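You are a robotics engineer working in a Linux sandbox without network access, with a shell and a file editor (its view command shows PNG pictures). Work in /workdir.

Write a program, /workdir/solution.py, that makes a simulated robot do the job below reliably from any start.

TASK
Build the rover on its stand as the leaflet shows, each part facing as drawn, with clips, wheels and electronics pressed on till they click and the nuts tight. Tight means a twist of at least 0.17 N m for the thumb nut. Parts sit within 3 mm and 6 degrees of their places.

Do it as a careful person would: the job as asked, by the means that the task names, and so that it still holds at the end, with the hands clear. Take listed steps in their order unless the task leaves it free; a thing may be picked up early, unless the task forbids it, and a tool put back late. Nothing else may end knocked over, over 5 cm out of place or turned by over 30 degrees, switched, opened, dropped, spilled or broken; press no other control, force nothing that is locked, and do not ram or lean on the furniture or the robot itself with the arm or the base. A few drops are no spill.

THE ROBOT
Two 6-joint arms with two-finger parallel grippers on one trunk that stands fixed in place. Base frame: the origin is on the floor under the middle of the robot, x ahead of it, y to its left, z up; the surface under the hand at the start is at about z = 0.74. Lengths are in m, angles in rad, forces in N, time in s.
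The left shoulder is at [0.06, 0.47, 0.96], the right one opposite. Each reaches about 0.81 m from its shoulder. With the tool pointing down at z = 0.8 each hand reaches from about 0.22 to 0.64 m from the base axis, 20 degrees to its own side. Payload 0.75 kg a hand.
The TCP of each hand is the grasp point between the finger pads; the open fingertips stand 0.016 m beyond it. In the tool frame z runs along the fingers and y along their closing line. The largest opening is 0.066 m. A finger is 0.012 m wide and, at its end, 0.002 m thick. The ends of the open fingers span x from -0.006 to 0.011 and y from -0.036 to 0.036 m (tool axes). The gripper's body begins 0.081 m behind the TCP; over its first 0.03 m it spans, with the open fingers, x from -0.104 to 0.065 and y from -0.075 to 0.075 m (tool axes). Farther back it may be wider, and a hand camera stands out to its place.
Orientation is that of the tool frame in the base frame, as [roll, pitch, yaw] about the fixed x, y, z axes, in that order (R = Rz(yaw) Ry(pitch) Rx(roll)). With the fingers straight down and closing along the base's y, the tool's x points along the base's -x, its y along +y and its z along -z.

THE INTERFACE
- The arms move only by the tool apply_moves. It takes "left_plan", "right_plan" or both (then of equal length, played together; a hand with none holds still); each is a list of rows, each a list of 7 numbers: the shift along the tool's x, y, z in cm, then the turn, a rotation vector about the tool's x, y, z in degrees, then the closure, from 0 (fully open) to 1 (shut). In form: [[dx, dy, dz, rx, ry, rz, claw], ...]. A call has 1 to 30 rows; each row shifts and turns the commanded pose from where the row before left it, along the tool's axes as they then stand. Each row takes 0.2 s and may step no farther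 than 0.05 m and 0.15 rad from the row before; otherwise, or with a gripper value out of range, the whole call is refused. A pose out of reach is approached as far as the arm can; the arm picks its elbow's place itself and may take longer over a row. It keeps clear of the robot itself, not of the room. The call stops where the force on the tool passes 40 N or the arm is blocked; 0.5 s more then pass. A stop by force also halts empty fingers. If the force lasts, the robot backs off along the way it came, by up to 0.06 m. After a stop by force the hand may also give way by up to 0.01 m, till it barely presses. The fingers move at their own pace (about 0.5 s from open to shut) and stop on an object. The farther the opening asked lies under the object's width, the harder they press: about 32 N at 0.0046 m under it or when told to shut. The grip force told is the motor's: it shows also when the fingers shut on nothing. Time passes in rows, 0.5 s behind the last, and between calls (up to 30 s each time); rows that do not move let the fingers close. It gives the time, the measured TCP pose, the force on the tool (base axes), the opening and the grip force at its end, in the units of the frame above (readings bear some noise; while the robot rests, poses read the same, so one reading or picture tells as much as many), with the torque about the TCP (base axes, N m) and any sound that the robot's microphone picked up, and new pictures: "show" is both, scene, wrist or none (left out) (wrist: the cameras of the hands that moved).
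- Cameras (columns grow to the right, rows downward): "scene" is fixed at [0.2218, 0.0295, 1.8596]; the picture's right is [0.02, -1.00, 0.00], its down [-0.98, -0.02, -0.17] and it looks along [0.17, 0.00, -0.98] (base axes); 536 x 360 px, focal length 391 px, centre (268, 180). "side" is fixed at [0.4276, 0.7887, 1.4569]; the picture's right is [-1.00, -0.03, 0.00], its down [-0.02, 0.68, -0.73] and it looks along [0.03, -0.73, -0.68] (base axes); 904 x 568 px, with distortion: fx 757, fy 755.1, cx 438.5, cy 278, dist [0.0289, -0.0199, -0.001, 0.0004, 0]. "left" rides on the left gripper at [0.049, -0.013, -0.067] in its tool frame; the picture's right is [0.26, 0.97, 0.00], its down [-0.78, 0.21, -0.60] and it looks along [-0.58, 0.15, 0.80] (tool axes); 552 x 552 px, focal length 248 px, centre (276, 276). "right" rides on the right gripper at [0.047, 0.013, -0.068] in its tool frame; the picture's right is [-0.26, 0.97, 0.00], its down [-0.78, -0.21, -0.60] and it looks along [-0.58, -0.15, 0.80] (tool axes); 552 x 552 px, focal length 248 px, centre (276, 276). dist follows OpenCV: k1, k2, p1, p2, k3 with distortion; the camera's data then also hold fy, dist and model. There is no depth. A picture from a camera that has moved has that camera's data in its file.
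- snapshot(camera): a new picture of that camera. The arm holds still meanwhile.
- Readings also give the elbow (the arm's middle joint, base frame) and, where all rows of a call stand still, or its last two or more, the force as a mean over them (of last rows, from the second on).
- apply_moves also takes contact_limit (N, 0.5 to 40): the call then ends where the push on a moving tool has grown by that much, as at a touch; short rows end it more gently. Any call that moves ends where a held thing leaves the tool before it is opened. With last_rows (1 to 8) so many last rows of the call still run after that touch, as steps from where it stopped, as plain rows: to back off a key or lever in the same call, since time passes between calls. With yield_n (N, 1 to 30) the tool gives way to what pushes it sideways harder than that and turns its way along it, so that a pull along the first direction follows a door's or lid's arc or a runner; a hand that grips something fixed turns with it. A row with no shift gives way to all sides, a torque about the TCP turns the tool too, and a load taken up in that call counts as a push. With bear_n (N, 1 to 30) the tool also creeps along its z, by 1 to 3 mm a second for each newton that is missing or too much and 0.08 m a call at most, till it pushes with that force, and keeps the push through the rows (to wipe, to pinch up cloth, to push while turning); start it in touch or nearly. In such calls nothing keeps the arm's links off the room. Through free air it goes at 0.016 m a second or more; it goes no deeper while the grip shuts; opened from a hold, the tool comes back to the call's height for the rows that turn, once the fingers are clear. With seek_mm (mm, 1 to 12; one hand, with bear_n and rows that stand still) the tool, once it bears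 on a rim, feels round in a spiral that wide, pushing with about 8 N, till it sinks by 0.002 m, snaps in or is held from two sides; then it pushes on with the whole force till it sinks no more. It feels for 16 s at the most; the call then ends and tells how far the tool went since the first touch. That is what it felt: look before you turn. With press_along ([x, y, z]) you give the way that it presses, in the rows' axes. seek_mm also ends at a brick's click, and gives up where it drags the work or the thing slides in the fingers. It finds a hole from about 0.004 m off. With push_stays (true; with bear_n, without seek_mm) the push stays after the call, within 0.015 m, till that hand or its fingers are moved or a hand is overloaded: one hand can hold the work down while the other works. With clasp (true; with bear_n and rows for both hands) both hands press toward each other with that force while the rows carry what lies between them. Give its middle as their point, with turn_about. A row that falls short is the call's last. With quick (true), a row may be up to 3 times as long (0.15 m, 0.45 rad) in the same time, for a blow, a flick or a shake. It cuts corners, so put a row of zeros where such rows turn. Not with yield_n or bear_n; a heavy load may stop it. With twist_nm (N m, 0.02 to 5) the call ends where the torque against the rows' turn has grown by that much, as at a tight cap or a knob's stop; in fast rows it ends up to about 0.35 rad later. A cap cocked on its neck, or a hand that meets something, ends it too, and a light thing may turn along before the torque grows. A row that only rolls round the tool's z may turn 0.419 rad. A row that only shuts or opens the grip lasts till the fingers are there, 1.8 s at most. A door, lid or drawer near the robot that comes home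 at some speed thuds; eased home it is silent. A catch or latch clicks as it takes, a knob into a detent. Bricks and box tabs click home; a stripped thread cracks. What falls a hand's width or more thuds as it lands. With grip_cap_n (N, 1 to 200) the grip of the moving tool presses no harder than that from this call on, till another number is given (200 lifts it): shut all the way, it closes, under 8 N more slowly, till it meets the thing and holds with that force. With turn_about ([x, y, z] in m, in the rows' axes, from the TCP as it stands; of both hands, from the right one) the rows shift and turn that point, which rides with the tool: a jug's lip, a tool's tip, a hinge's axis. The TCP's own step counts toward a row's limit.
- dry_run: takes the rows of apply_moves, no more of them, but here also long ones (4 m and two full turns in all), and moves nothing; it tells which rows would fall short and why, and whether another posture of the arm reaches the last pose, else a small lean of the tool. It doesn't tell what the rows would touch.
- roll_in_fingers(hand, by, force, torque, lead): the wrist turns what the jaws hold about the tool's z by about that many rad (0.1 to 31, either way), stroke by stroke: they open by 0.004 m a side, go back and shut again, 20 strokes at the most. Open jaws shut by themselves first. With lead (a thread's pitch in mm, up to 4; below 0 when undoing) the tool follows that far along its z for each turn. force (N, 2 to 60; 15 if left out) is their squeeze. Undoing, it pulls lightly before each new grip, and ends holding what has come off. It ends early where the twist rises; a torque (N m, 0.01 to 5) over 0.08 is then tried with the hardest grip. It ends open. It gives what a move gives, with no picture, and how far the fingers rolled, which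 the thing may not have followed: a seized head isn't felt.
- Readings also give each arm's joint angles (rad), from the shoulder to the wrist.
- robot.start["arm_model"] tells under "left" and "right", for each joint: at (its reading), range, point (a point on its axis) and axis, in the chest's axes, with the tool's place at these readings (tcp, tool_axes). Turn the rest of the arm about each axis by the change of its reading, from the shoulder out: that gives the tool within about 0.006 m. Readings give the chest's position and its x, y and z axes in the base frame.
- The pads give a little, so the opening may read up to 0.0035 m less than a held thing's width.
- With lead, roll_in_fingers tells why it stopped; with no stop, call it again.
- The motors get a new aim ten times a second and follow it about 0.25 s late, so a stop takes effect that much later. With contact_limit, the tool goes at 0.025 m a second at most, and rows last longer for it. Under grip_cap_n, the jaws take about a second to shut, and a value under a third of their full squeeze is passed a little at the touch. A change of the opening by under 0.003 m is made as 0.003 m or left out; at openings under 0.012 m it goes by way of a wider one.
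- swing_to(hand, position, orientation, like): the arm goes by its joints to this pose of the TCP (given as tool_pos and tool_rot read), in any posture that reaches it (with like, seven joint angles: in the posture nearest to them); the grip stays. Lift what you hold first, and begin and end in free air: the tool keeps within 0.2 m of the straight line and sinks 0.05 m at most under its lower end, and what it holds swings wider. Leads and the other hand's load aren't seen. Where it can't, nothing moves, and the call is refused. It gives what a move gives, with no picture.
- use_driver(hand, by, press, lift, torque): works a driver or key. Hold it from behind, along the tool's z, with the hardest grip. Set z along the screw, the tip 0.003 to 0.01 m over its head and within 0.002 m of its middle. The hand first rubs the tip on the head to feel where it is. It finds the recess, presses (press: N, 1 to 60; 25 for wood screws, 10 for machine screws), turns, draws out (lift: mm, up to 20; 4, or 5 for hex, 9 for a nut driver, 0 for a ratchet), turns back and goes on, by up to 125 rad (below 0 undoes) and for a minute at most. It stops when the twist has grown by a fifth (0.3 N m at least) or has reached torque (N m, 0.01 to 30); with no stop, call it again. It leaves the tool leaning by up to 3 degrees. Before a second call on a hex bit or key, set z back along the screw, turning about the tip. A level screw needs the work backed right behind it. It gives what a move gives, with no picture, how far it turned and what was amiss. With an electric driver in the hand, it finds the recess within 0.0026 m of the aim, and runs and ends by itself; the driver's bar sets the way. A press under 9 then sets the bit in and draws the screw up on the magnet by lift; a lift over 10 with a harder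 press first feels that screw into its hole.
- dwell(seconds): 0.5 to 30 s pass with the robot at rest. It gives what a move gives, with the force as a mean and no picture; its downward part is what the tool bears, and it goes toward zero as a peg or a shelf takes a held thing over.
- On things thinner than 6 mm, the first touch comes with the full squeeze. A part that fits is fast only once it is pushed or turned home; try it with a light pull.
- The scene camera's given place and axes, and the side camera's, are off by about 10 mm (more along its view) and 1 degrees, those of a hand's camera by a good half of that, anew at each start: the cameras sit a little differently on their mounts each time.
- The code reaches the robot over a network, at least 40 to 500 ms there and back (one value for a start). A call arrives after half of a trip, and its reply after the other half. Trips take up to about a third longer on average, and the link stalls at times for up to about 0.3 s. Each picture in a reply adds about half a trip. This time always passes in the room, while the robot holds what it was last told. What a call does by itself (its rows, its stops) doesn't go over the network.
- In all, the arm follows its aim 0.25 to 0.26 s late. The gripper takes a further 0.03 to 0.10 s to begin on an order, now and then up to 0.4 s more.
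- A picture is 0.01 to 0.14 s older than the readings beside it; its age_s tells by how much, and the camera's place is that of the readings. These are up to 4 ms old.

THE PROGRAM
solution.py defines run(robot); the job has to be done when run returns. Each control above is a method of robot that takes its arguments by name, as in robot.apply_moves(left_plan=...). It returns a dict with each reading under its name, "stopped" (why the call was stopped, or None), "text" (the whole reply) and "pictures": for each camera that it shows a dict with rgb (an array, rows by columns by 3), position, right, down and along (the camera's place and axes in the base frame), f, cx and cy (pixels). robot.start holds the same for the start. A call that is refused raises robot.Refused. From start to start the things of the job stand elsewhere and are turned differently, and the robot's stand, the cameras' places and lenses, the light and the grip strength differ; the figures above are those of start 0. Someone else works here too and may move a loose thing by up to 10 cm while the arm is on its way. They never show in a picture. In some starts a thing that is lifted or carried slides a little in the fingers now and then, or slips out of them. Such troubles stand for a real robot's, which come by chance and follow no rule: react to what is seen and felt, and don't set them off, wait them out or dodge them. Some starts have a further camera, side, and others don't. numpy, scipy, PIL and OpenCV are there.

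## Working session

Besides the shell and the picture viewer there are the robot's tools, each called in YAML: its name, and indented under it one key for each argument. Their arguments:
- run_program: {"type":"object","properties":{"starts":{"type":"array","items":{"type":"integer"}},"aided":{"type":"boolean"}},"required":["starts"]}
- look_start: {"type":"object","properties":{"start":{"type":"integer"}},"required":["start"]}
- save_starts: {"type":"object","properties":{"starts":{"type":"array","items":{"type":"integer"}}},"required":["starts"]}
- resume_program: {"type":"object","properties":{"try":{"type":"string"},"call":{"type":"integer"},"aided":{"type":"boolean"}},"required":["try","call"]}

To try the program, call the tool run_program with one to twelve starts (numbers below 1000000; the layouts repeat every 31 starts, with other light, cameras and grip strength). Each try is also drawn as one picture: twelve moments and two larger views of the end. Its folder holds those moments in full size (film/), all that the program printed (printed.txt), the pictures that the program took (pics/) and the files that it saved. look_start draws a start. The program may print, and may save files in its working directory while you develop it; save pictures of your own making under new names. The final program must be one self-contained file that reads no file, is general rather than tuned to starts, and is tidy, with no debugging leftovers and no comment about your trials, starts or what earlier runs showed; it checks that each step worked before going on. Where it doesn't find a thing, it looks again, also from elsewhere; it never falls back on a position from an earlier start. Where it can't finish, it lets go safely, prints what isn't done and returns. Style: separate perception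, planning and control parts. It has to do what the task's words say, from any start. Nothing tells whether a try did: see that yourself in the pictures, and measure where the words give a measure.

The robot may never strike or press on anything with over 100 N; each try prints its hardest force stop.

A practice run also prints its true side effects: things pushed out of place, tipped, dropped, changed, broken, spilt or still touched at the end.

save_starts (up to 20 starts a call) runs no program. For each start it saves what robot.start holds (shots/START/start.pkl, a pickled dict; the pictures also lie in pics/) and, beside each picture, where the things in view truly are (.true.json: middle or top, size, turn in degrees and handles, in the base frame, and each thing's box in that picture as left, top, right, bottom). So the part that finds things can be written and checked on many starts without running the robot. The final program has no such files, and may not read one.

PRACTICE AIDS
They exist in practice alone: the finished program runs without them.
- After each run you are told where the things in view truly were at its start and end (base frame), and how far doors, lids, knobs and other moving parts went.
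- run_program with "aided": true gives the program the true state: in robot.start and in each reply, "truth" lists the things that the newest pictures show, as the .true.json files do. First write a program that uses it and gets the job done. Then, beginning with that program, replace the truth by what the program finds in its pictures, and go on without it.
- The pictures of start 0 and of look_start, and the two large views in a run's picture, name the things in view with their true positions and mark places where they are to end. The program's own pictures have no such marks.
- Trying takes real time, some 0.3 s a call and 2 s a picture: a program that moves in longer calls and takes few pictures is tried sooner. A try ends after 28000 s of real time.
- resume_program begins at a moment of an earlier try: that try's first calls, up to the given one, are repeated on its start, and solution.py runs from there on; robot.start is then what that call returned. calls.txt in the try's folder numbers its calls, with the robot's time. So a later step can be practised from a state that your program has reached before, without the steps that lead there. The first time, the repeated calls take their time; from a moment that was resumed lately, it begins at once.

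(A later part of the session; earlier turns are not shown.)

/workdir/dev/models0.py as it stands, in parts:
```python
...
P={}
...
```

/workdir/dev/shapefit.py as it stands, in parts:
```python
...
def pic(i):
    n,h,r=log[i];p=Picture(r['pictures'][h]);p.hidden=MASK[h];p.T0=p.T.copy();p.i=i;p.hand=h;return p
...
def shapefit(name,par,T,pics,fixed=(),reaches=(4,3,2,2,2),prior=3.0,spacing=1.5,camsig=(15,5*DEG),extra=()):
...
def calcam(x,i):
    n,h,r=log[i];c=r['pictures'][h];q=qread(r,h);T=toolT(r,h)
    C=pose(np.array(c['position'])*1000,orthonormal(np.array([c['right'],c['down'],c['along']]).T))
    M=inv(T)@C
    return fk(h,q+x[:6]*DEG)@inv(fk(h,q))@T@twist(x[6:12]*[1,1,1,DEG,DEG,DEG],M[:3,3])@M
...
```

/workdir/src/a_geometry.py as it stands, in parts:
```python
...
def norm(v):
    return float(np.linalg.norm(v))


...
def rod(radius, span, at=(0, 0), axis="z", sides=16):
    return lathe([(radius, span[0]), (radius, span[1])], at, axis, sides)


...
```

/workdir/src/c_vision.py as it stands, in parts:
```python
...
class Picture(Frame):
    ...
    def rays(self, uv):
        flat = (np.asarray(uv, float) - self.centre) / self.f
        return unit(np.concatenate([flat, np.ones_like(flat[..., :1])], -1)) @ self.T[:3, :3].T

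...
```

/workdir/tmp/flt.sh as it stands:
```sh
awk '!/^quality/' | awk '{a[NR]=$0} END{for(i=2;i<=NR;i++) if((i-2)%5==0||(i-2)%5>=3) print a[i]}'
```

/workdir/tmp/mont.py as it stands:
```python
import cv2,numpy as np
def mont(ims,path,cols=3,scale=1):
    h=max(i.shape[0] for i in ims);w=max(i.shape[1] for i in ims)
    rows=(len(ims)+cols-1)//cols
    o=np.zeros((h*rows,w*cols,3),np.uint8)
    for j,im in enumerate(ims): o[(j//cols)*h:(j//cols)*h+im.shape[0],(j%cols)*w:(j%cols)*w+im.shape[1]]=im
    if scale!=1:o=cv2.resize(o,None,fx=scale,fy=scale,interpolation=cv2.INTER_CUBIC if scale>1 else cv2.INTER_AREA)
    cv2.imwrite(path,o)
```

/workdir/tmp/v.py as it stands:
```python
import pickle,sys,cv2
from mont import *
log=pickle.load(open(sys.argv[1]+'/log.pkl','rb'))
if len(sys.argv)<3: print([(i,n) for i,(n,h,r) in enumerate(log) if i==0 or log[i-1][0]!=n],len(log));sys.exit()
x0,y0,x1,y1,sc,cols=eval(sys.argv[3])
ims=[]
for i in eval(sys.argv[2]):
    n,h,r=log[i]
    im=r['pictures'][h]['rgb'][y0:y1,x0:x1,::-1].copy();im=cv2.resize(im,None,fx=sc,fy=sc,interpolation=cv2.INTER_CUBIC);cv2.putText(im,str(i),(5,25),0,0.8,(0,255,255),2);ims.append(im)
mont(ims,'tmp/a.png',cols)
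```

View /workdir/tmp/a.png

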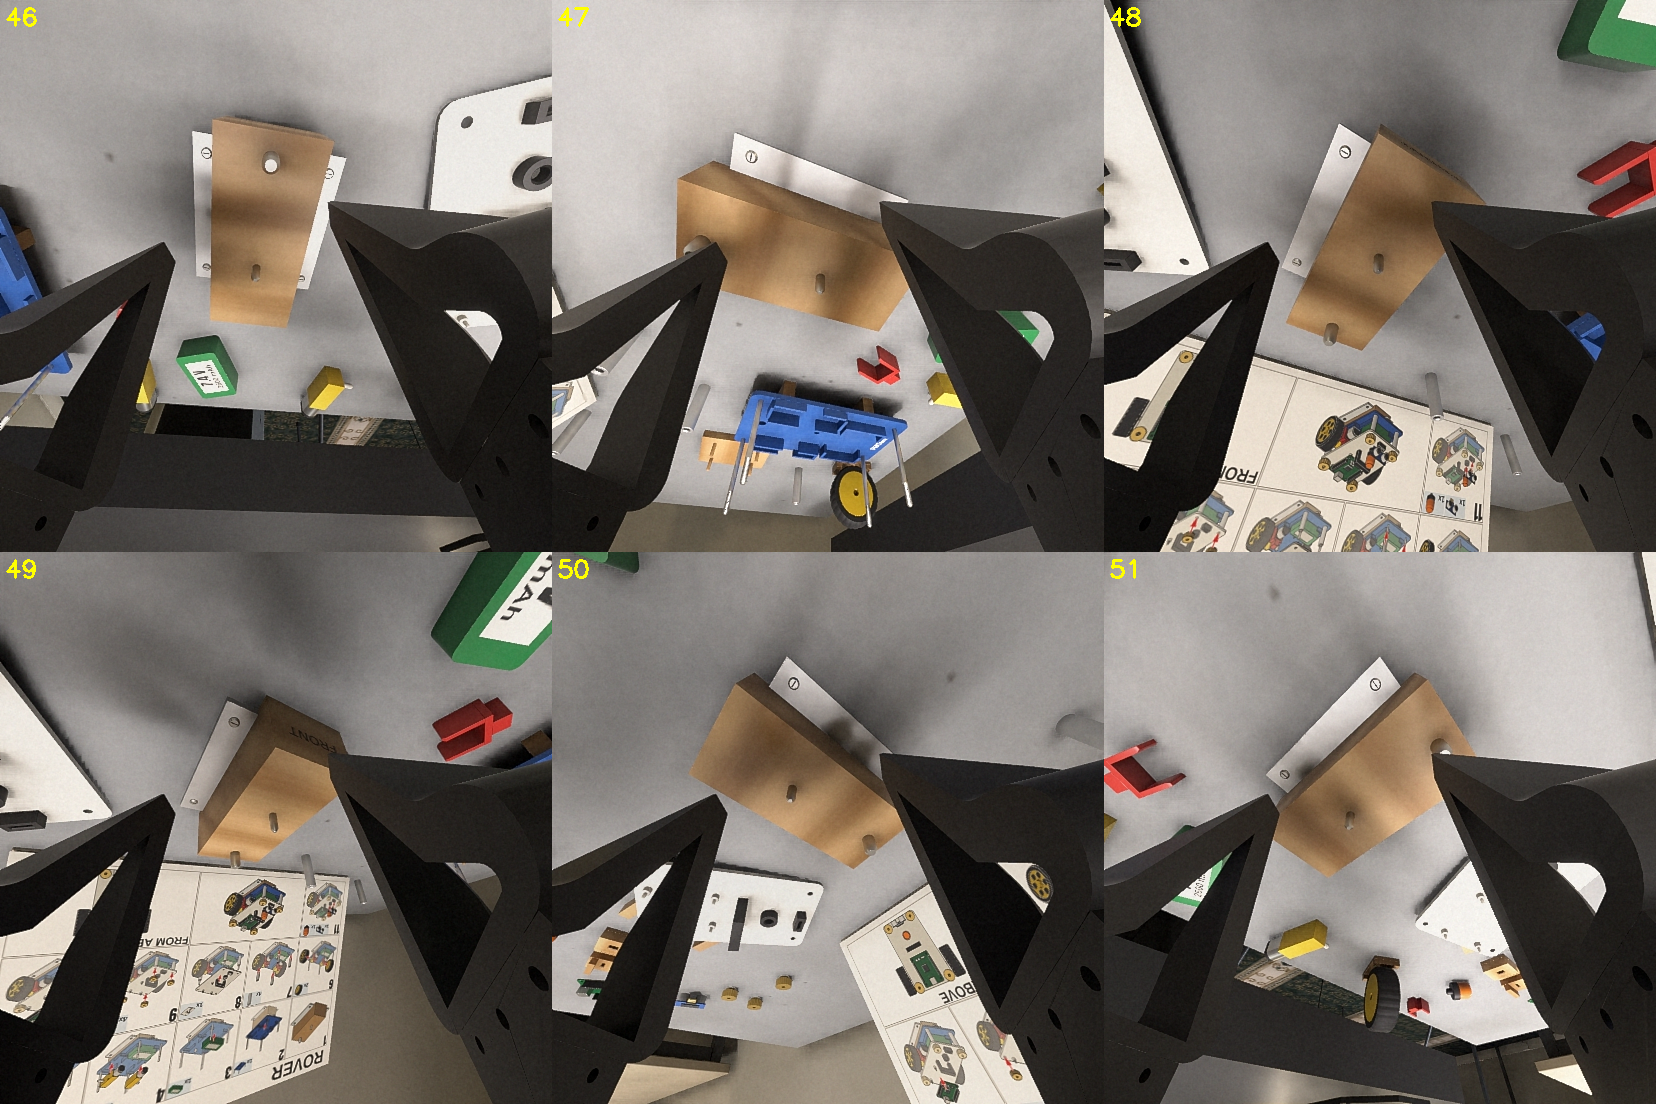

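View /workdir/tmp/b.png

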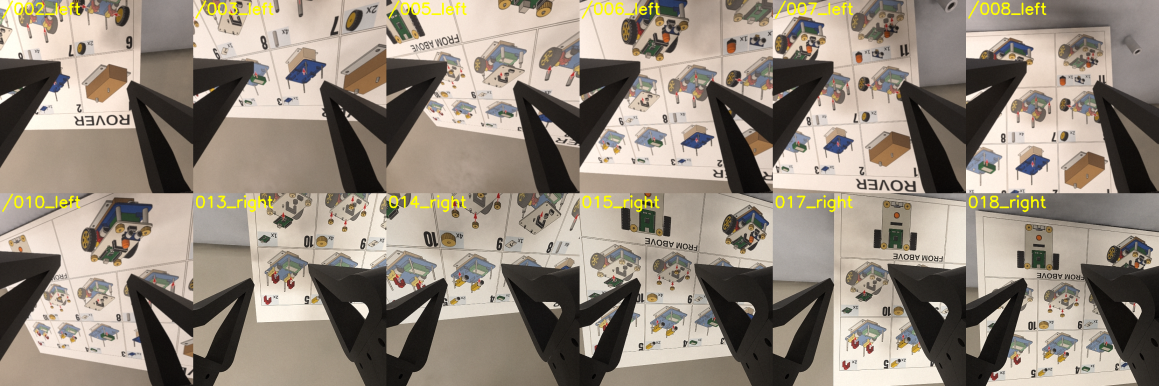

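```bash
cd /workdir; python3 - <<'E'
import cv2,glob,sys
sys.path.insert(0,'tmp')
from mont import mont
def c(f,x0,y0,x1,y1,s):
    im=cv2.imread('runs/005_start23/pics/'+f+'.png')[y0:y1,x0:x1];return cv2.resize(cv2.rotate(im,cv2.ROTATE_180),None,fx=s,fy=s,interpolation=cv2.INTER_CUBIC)
mont([c('018_right',250,290,430,420,4),c('014_right',100,0,460,260,2),c('013_right',180,0,540,260,2),c('003_left',60,130,420,390,2)],'tmp/b.png',2)
E
cat > tmp/f3.py <<'E'
exec(open('dev/shapefit.py').read())
xr=np.load('dev/cal_right.npy')
pics={i:pic(i) for i in range(46,52)}
for p in pics.values(): p.T=p.T0=calcam(xr,p.i)
def tri(obs):
    rs=[(pics[i].T[:3,3],pics[i].rays(np.array([u-552*((i-46)%3),v-552*((i-46)//3)]))) for i,u,v in obs]
    A=sum(np.eye(3)-np.outer(d,d) for p,d in rs);b=sum((np.eye(3)-np.outer(d,d))@p for p,d in rs);x=np.linalg.solve(A,b)
    return x,[round(norm(np.cross(x-p,d)),1) for p,d in rs]
print('rearL',tri([(46,213,121),(48,1362,349),(49,248,862)]))
print('rearR',tri([(46,334,141),(47,677,179),(48,1287,324),(49,198,856),(50,853,868)]))
print('frontL',tri([(46,211,320),(47,879,331),(51,1331,877)]))
print('frontR',tri([(46,287,327),(48,1382,130),(49,276,747),(50,690,774)]))
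print('plate rearR',tri([(46,346,157),(47,735,133),(48,1283,268),(49,181,804)]))
print('plate frontR',tri([(46,307,289),(48,1339,123),(49,228,698),(50,787,657)]))
print('plate rearL',tri([(46,193,131),(51,1379,657)]))
print('plate frontL',tri([(46,197,276),(51,1266,774)]))
print('small',tri([(46,256,277),(47,821,290),(48,1380,270),(49,275,830),(50,790,800),(51,1349,826)]))
print('big',tri([(46,271,165),(48,1331,342),(49,235,864),(50,871,850)]))
E
python3 tmp/f3.py
```

```text
rearL (array([500.2 , -24.05, 782.09]), [2.7, 3.3, 5.9])
rearR (array([500.05, -74.53, 782.15]), [0.5, 0.5, 0.8, 1.0, 0.8])
frontL (array([409.1 , -45.3 , 814.87]), [16.8, 11.1, 10.4])
frontR (array([380.29, -76.2 , 780.7 ]), [0.9, 1.7, 0.5, 1.1])
plate rearR (array([490.71, -92.51, 744.2 ]), [0.7, 0.5, 0.9, 0.3])
plate frontR (array([391.75, -71.26, 736.88]), [23.7, 23.3, 20.5, 65.8])
plate rearL (array([489.78,  -3.17, 745.29]), [0.1, 0.1])
plate frontL (array([389.69,  -4.31, 744.83]), [0.6, 0.6])
small (array([428.01, -48.96, 792.92]), [0.9, 1.0, 1.2, 0.6, 0.6, 0.6])
big (array([488.05, -48.04, 792.55]), [0.4, 1.2, 0.9, 0.1])
```

View /workdir/tmp/b.png

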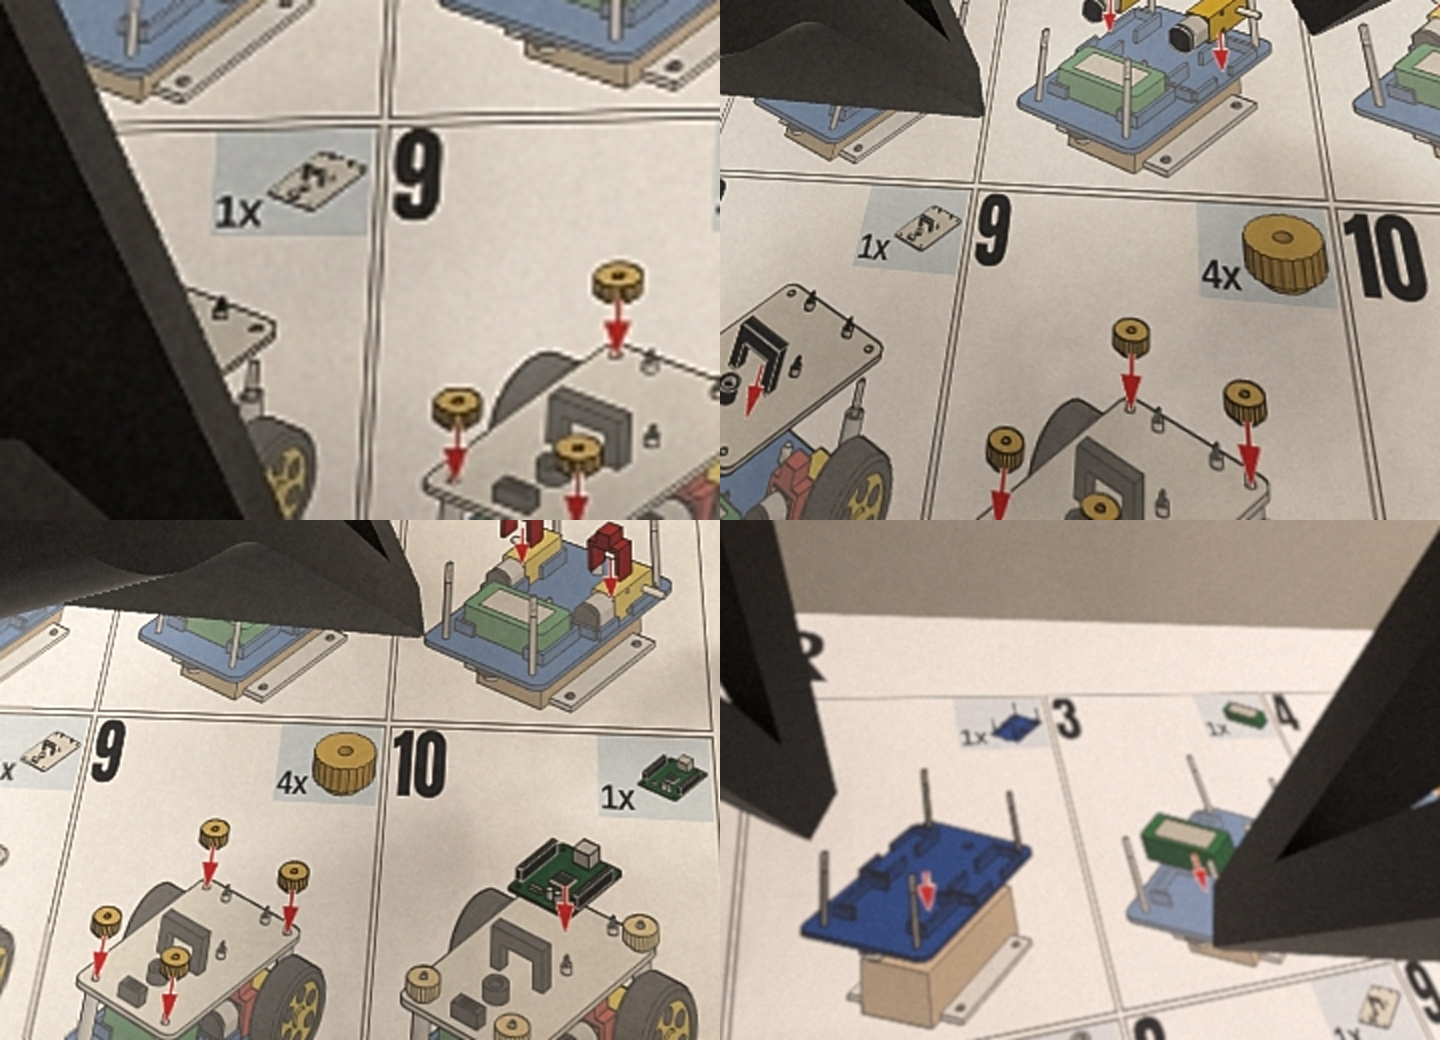

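```bash
cd /workdir; cat >> dev/models0.py <<'E'
P['stand']=dict(w=25,y0=-45.5,y1=74.5,h=40,w2=45,y2=-35.5,y3=64.5,t=3,r1=2,r2=3.5,ya=2.5,yb=62.5,z1=11,z2=11,c=1.5,cr=1,sr=3,sx=35,sy0=-25.5,sy1=54.5)
def nut(p): return [(rod(p.r,(p.z,p.h),sides=24),'brass'),(rod(p.cr,(0,p.z),sides=16),'brass'),(rod(p.hr,(p.h,p.h+.05)),'hole')]
P['nut']=dict(r=12,h=13,hr=2.8,z=3,cr=7)
def wheel(p):
    s=[(rod(p.r,(-p.w,p.w),axis='x',sides=32),'black'),(rod(p.hr,(-p.w2,p.w2),axis='x',sides=24),'yellow'),(rod(p.br,(-p.w2-.05,-p.w2),axis='x'),'hole'),(rod(p.cr,(p.w2,p.w2+p.ch),axis='x'),'yellow')]
    s+=[(rod(p.sr,(p.w2,p.w2+.1),(p.sd*np.cos(a),p.sd*np.sin(a)),'x'),'black') for a in np.arange(6)*np.pi/3+p.sa/20]
    return s
P['wheel']=dict(r=32.5,w=12,w2=12.7,hr=24.3,br=3,cr=6,ch=1,sr=5,sd=15.8,sa=float(__import__('pickle').load(open('dev/fit_wheel.pkl','rb'))[0]['sa']))
P['clip']=dict(w=13.3,d=8,z0=-18,zc=-15,z1=4.4,z2=8,z3=18,tw=6,td=6,wi=10,wc=11.5)
P['beacon']=dict(r=10.7,z1=9,r2=10,z2=22,r3=7,z3=27,pr=3.7,pc=1,pc2=1,pz=8)
E
python3 tmp/f2.py stand nut wheel clip beacon | sh tmp/flt.sh; python3 -c "
import cv2;im=cv2.imread('tmp/a.png');cv2.imwrite('tmp/a.png',cv2.resize(im,None,fx=.7,fy=.7,interpolation=cv2.INTER_AREA))"
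```

```text
stand 0.8608808517456055 0.41857538900836394 [425.89 -48.55 743.48] [  1.72   1.72 -89.57]
stand w=27.03 y0=-45.57(~0.2) y1=74.57(~0.2) h=39.01 w2=45.06 y2=-35.52(~0.2) y3=64.64(~0.2) r1=2.40 r2=3.92 yb=62.69(~0.2) z1=12.90(~0.3) z2=12.96(~0.2) c=3.56(~0.6) cr=1.37 sr=3.17 sx=37.04 sy0=-25.49(~0.2) sy1=54.52(~0.2)
[425.74 -48.57 742.4 ] [-0.   -0.01  1.  ]
nut 0.2611582279205322 0.5621601463845506 [ 572.48 -435.65  738.68] [ -0.26  -0.67 -48.98]
nut r=12.03 hr=2.75 z=4.02(~0.4) cr=7.00(~3.0)
[ 572.39 -435.6   738.64] [-0.  0.  1.]
wheel 0.7963554859161377 0.3688218843367439 [259.14 293.64 775.36] [-3.57 -3.07 97.41]
wheel w=12.62 w2=11.90(~3.0) hr=24.53(~3.0) br=4.07(~3.0) cr=6.06(~3.0) ch=0.31(~3.0) sr=5.07(~3.0) sd=16.07(~3.0) sa=11.55(~3.0)
[259.2  293.59 773.3 ] [-0.09  0.02  1.  ]
clip 0.72471022605896 0.6699121533709489 [333.93  47.75 745.13] [ 57.24 -84.14 -86.47]
clip w=13.34 d=7.54 z0=-17.56(~0.2) zc=-15.22(~0.4) z1=4.36 z2=8.41 tw=5.99 td=7.58(~0.2) wi=9.90 wc=11.07(~0.2)
[334.13  47.65 745.23] [-0.92  0.38  0.  ]
beacon 0.6849877834320068 0.6932788942709687 [ 312.61 -375.25  750.99] [86.9  39.44 37.03]
beacon r=10.65 z1=8.96 r2=10.25 z2=20.97(~0.5) r3=8.16 z3=25.96 pr=3.66 pc=1.34(~1.2) pc2=0.74(~0.5) pz=8.10(~0.5)
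[ 312.68 -375.3   750.98] [ 0.75 -0.66 -0.05]
```

View /workdir/tmp/a.png

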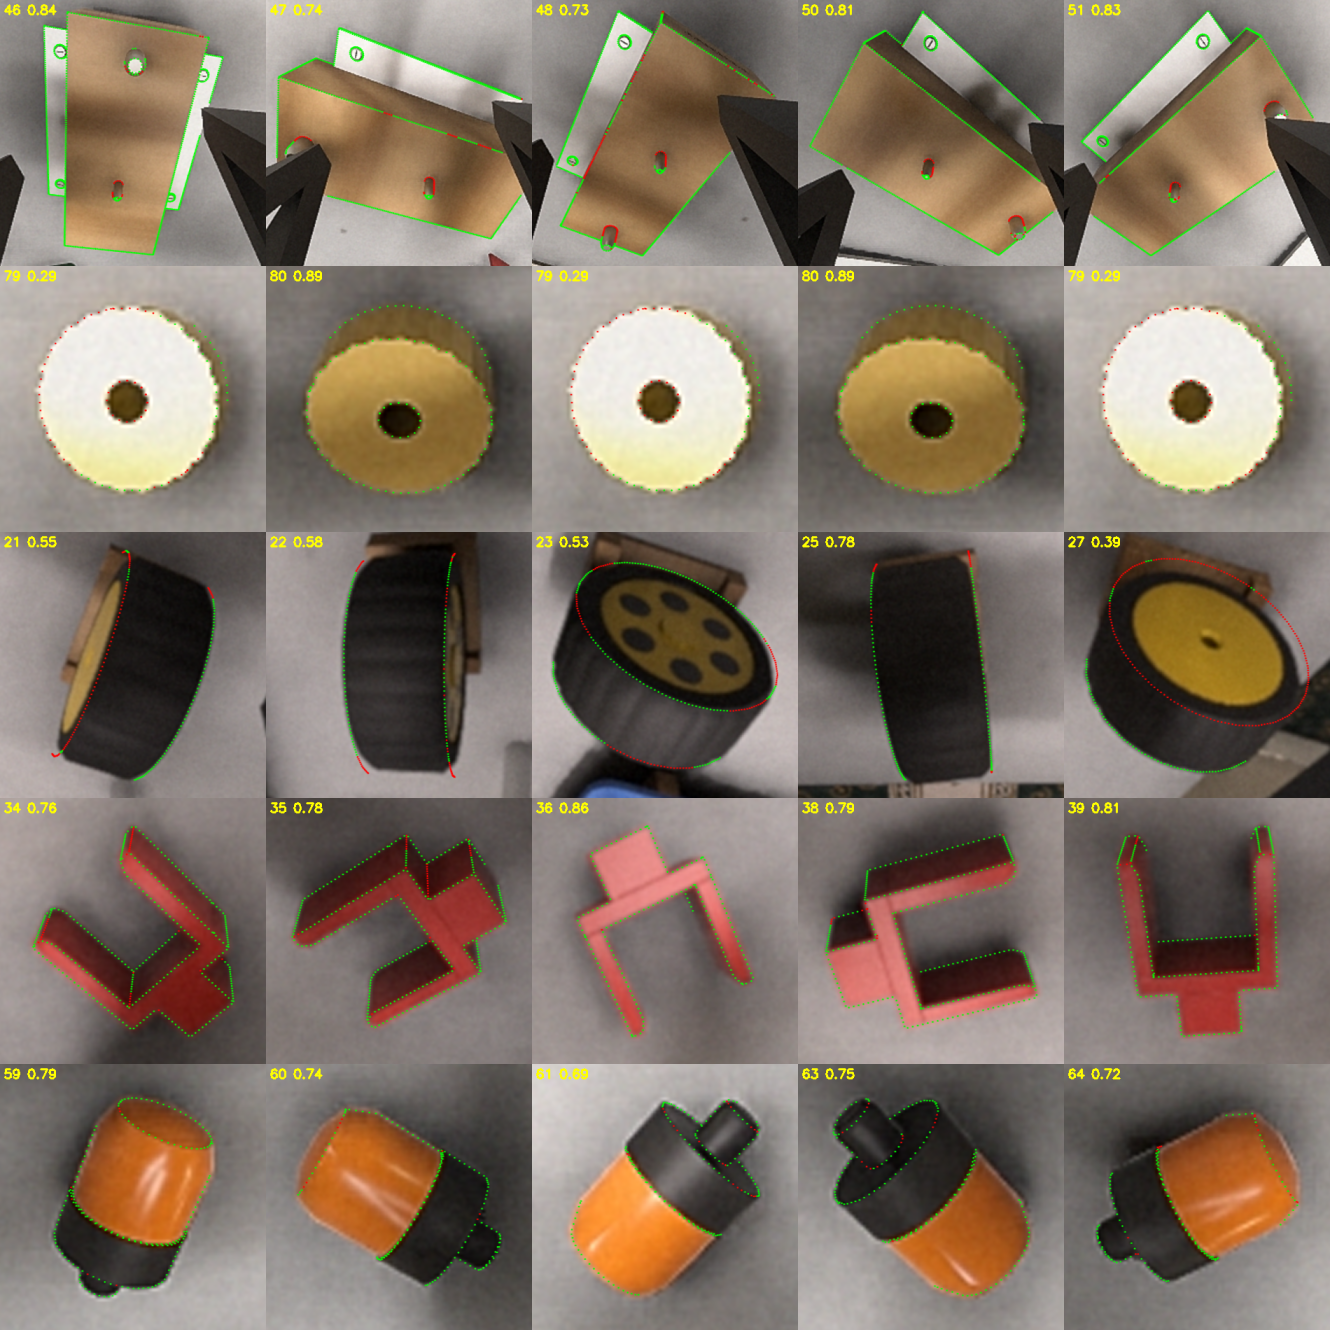

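```bash
cd /workdir
cat tmp/lst2.py; python3 - <<'E'
import pickle,numpy as np,json,glob
np.set_printoptions(precision=4,suppress=True,linewidth=200)
import sys;sys.path.insert(0,'tmp')
for s in range(0,31,3):
    st=pickle.load(open(f'shots/{s}/start.pkl','rb'))
    T=json.load(open(f'shots/{s}/pics/000_scene.true.json'))
    T=T if isinstance(T,list) else T['things']
    print(s,st['chest position'],np.array(st['chest axes']).ravel()[[1,2,5]],[t['centre'][2] for t in T if 'motor' in t['name']],st['left_tool_pos'],st['right_tool_pos'],st['pictures']['left']['f'],st['pictures']['right']['f'],st['pictures']['left']['cx'],st['pictures']['left']['rgb'].shape)
print(st.keys());print(st['arm_model']['left']);print(T[0]);print(st['left_tool_rot'],{k:v for k,v in st['pictures']['left'].items() if k!='rgb'})
E
```

```text
import json,glob,collections,pickle
import numpy as np
def things(s):
    seen={}
    for f in glob.glob(f'shots/{s}/pics/*.true.json'):
        for t in json.load(open(f))['things']:
            seen[(t['name'],tuple(t['centre']))]=t
    return list(seen.values())
if __name__=='__main__':
  for s in range(31):
    T=things(s)
    print(s,' | '.join(f"{t['name'].split()[-1][:4]} {t['centre'][0]:.2f},{t['centre'][1]:.2f},{t['yaw']:.0f}"+(f",t{t['tilt']}" if t['name']=='upper deck' else '') for t in sorted(T,key=lambda t:t['name']) if t['name'] in('rover chassis','upper deck','rover battery','rover motor','rover wheel')))
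0 [-0.0, -0.0, 0.9601] [-0.0002  0.      0.    ] [0.751, 0.751, 0.748, 0.748] [0.357, 0.2161, 1.0657] [0.2827, -0.0556, 1.0579] 248.0 248.0 276.0 (552, 552, 3)
3 [-0.0, 0.0001, 0.9599] [-0.0002  0.      0.    ] [0.751, 0.751, 0.748, 0.748] [0.3466, 0.0614, 0.9997] [0.3699, -0.1929, 1.0123] 248.0 248.0 276.0 (552, 552, 3)
6 [0.0001, -0.0, 0.9601] [-0.0002  0.      0.    ] [0.751, 0.751, 0.748, 0.748] [0.4492, 0.3264, 1.0289] [0.3471, -0.0605, 0.9946] 248.0 248.0 276.0 (552, 552, 3)
9 [0.0001, -0.0001, 0.9598] [-0.0002  0.      0.    ] [0.751, 0.751, 0.748, 0.748] [0.3562, 0.218, 1.0051] [0.281, -0.0639, 1.0584] 248.0 248.0 276.0 (552, 552, 3)
12 [-0.0, -0.0001, 0.9599] [-0.0002  0.      0.    ] [0.751, 0.751, 0.748, 0.748] [0.4467, 0.3185, 1.0008] [0.3418, -0.0884, 1.0414] 248.0 248.0 276.0 (552, 552, 3)
15 [-0.0001, -0.0, 0.9598] [-0.0002  0.      0.    ] [0.751, 0.751, 0.748, 0.748] [0.3598, 0.2124, 1.0408] [0.3759, -0.1794, 0.9995] 248.0 248.0 276.0 (552, 552, 3)
18 [-0.0001, -0.0, 0.9599] [0. 0. 0.] [0.751, 0.751, 0.748, 0.748] [0.3209, 0.1475, 1.0177] [0.3394, -0.0928, 1.0086] 248.0 248.0 276.0 (552, 552, 3)
21 [0.0, 0.0001, 0.9601] [-0.0002  0.      0.    ] [0.751, 0.751, 0.748, 0.748] [0.3138, 0.1624, 1.05] [0.3421, -0.085, 1.0285] 248.0 248.0 276.0 (552, 552, 3)
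24 [0.0001, 0.0, 0.9599] [-0.0002  0.      0.    ] [0.751, 0.751, 0.748, 0.748] [0.3156, 0.16, 1.082] [0.2778, -0.0786, 1.0524] 248.0 248.0 276.0 (552, 552, 3)
27 [0.0001, 0.0, 0.9601] [-0.0002  0.      0.    ] [0.751, 0.751, 0.748, 0.748] [0.3379, 0.2467, 1.0671] [0.3368, -0.1045, 1.0056] 248.0 248.0 276.0 (552, 552, 3)
30 [0.0001, -0.0001, 0.96] [0. 0. 0.] [0.751, 0.751, 0.748, 0.748] [0.3116, 0.167, 1.045] [0.3452, -0.0706, 1.0174] 248.0 248.0 276.0 (552, 552, 3)
dict_keys(['stopped', 'text', 'time_s', 'left_tool_pos', 'left_tool_rot', 'left_ft_force', 'left_torque', 'left_width', 'left_gripper_force', 'left_joint angles', 'left_elbow', 'right_tool_pos', 'right_tool_rot', 'right_ft_force', 'right_torque', 'right_width', 'right_gripper_force', 'right_joint angles', 'right_elbow', 'chest position', 'chest axes', 'pictures', 'arm_model'])
{'at': [0.8779, 0.12689, 0.0, 1.46136, 0.0, 1.56975, 0.87458], 'range': [[-3.05433, 3.05433], [-1.81514, 1.22173], [0.0, 0.0], [0.03491, 3.10669], [-3.05433, 3.05433], [-1.8326, 2.19911], [-3.05433, 3.05433]], 'point': [[0.06, 0.47, -0.048], [0.06, 0.47, 0.0], [0.06, 0.47, 0.0], [0.122, 0.3954, 0.2901], [0.2497, 0.2415, 0.2866], [0.3135, 0.1646, 0.2848], [0.3124, 0.1659, 0.1801]], 'axis': [[0.0, 0.0, -1.0], [0.7695, 0.6387, 0.0], [0.0, 0.0, 0.0], [0.7695, 0.6387, 0.0], [-0.6386, 0.7693, 0.0174], [0.7695, 0.6387, 0.0], [0.0104, -0.0126, 0.9999]], 'slides': [False, False, False, False, False, False, False], 'tcp': [0.3115, 0.1671, 0.0851], 'tool_axes': [[-1.0, 0.0025, 0.0097], [0.0027, 0.9999, 0.0126], [-0.0096, 0.0126, -0.9999]]}
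{'name': 'rover chassis', 'centre': [0.499, 0.317, 0.784], 'size': [0.105, 0.167, 0.083], 'yaw': -82.0, 'tilt': 0, 'foot_top_z': [0.743, 0.826], 'box': [181, 98, 228, 167]}
[3.129, -0.01, 3.14] {'position': array([0.2641, 0.1528, 1.1138]), 'right': array([-0.2534,  0.9672,  0.0146]), 'down': array([0.782 , 0.1959, 0.5917]), 'along': array([ 0.5695,  0.1613, -0.806 ]), 'f': 248.0, 'cx': 276.0, 'cy': 276.0, 'age_s': 0.036}
```

run_program:
  starts: [23]
  aided: true

```text
start 23: the program ran to its end; ended at 280 s after 226 calls; force stops 0; side effects: none; picture: runs/009_start23/film.png
truly, at the start (base frame, m): rover chassis middle [0.357, 0.157, 0.784], turned -92.0 degrees; upper deck middle [0.465, -0.215, 0.767], turned 112.0 degrees; rover battery middle [0.28, -0.018, 0.75], turned 21.0 degrees; rover motor middle [0.238, 0.063, 0.751], turned 23.0 degrees; rover motor middle [0.25, -0.149, 0.751], turned 148.0 degrees; tall spacer middle [0.612, 0.25, 0.761], turned -140.0 degrees; tall spacer middle [0.487, 0.151, 0.761], turned -4.0 degrees; tall spacer middle [0.547, 0.078, 0.761], turned 103.0 degrees; tall spacer middle [0.33, 0.336, 0.761], turned 149.0 degrees; rover wheel middle [0.258, 0.294, 0.776], turned -171.0 degrees; motor clip middle [0.335, 0.048, 0.748], turned -112.0 degrees; rover wheel middle [0.267, -0.266, 0.776], turned 30.0 degrees; motor clip middle [0.235, -0.394, 0.748], turned 174.0 degrees; thumb nut middle [0.568, -0.437, 0.746], turned -140.0 degrees; thumb nut middle [0.614, -0.351, 0.746], turned 77.0 degrees; thumb nut middle [0.457, -0.41, 0.746], turned 39.0 degrees
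truly, at the end (base frame, m): rover chassis middle [0.357, 0.157, 0.784], turned -92.0 degrees; upper deck middle [0.465, -0.215, 0.767], turned 112.0 degrees; rover battery middle [0.28, -0.018, 0.75], turned 21.0 degrees; rover motor middle [0.238, 0.063, 0.751], turned 23.0 degrees; rover motor middle [0.25, -0.149, 0.751], turned 148.0 degrees; tall spacer middle [0.612, 0.25, 0.761], turned -140.0 degrees; tall spacer middle [0.487, 0.151, 0.761], turned -4.0 degrees; tall spacer middle [0.547, 0.078, 0.761], turned 103.0 degrees; tall spacer middle [0.33, 0.336, 0.761], turned 149.0 degrees; rover wheel middle [0.258, 0.294, 0.776], turned -171.0 degrees; motor clip middle [0.335, 0.048, 0.748], turned -112.0 degrees; rover wheel middle [0.267, -0.266, 0.776], turned 30.0 degrees; motor clip middle [0.235, -0.394, 0.748], turned 174.0 degrees; thumb nut middle [0.568, -0.437, 0.746], turned -140.0 degrees; thumb nut middle [0.614, -0.351, 0.746], turned 77.0 degrees; thumb nut middle [0.457, -0.41, 0.746], turned 39.0 degrees
bench 0.04019284248352051 MemTotal:        4080368 kB
MemFree:         3750880 kB
MemA
0 0.066 0.0
0.2 0.053 0.1
0.4 0.04 0.2
0.6 0.026 0.2
0.8 0.013 0.1
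1 0.0 23.5
```

```bash
cd /workdir; python3 - <<'E'
import pickle,numpy as np,cv2,sys
sys.path.insert(0,'tmp')
from mont import mont
rec=pickle.load(open('runs/009_start23/rec.pkl','rb'))
qc=np.array([r[0] for r in rec]);qm=np.array([r[1] for r in rec]);q0=qc[0]
ims=[]
for j in range(6):
    im=np.full((330,640,3),255,'u1');s=150/np.abs(np.r_[qc[:,j]-q0[j],qm[:,j]-q0[j]]).max()
    for k in range(-80,80,5): cv2.line(im,(0,int(165-k*s/1000)),(640,int(165-k*s/1000)),(220,220,220))
    for i in range(len(rec)):
        cv2.circle(im,(10+4*i,int(165-(qc[i,j]-q0[j])*s)),1,(255,0,0),-1);cv2.circle(im,(10+4*i,int(165-(qm[i,j]-q0[j])*s)),2,(0,0,255),-1)
    cv2.putText(im,str(j),(5,20),0,.7,0,2);ims.append(im)
mont(ims,'tmp/a.png',2);print(q0,np.diff([r[4] for r in rec])[:5])
np.set_printoptions(precision=1,suppress=True,linewidth=200)
for j in range(6):print(j,((qm[50:75,j]-q0[j])*1000))
print(np.array([r[3] for r in rec])[::10].T)
E
python3 tmp/v.py runs/009_start23 "[0,2,3,5,6,8,9,11,12,13,14,15,17,18,20,21,23,24,27,32]" "(0,0,552,552,.7,5)"; cp tmp/a.png tmp/b.png; python3 - <<'E'
import pickle,numpy as np,cv2,sys
sys.path.insert(0,'/workdir/tmp')
from mont import mont
rec=pickle.load(open('/workdir/runs/009_start23/rec.pkl','rb'))
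qc=np.array([r[0] for r in rec]);qm=np.array([r[1] for r in rec]);q0=qc[0]
ims=[]
for j in range(6):
    im=np.full((300,640,3),255,'u1');s=140/np.abs(np.r_[qc[:,j]-q0[j],qm[:,j]-q0[j]]).max()
    for k in range(-80,80,5): cv2.line(im,(0,int(150-k*s/1000)),(640,int(150-k*s/1000)),(220,220,220))
    for i in range(len(rec)):
        cv2.circle(im,(10+4*i,int(150-(qc[i,j]-q0[j])*s)),1,(255,0,0),-1);cv2.circle(im,(10+4*i,int(150-(qm[i,j]-q0[j])*s)),2,(0,0,255),-1)
    cv2.putText(im,str(j),(5,20),0,.7,0,2);ims.append(im)
mont(ims,'/workdir/tmp/a.png',2)
E
```

```text
[-7.72740612e-01  7.19149126e-01  9.42471441e-01 -7.91497557e-19
  1.39270562e+00  3.49065850e-01] [0.9 1.  0.9 1.  0.9]
0 [ 1.2  1.1  1.6 -0.3 -0.1 -0.1 -0.1 -0.7 -3.6 -3.7 -3.6 -4.  -3.7 -3.6 -3.7 -3.7 -6.3 -7.  -6.2 -6.7 -7.  -6.9 -6.8 -6.7 -7.1]
1 [34.  34.4 33.7 31.6 30.2 30.6 27.9 25.9 25.8 24.6 19.  19.  15.  14.6 11.1 11.4 10.6 10.7  8.8  1.3  1.2  1.2  0.2  1.2 -0. ]
2 [  9.    7.4   4.5   3.1   5.1   3.   -0.6  -1.1  -9.4  -9.   -9.1  -9.6  -7.6 -11.7  -7.9 -11.4 -11.3 -17.2 -16.1 -15.9 -16.7 -18.  -17.8 -32.2 -36.2]
3 [  2.1   0.3   0.3   0.5  -3.6  -3.6  -5.   -4.1  -4.9  -7.2  -7.2  -6.4  -9.9 -10.9 -12.5 -12.5 -11.8 -13.  -15.6 -14.9 -14.9 -17.3 -18.  -18.4 -21.1]
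4 [ -1.2   0.6   4.3   2.4  -0.9   0.8   0.1  -0.9   1.5  -1.1  -5.   -4.7  -9.9  -5.2 -10.1  -6.9  -7.5  -5.5  -6.  -14.7 -13.8 -13.8 -15.   -2.5  -5.8]
5 [  1.3  -0.5   0.1  -2.   -3.1  -3.1  -4.   -4.9  -8.7  -8.5 -10.6  -9.2 -10.4 -10.1 -10.1 -10.1 -11.8 -12.5 -12.3 -12.4 -12.6 -13.1 -12.9 -12.1 -14.2]
[[  4.2  -6.4   3.6  -1.8  12.2  14.6  13.5   5.2  12.9  -6.5  -3.  -11.1   3.6  -8.8   1.3  11.4]
 [ -5.7   5.5  -3.1   1.9 -11.7 -13.9 -13.1  -5.5 -13.4   6.2   2.5  10.9  -3.7   7.2  -1.5 -11.3]
 [  2.1   0.4   3.5  -0.4  -1.1   0.   -1.2  -3.5   2.5  -1.4   2.2  -1.    2.2  -2.3  -3.9  -0.8]]
```

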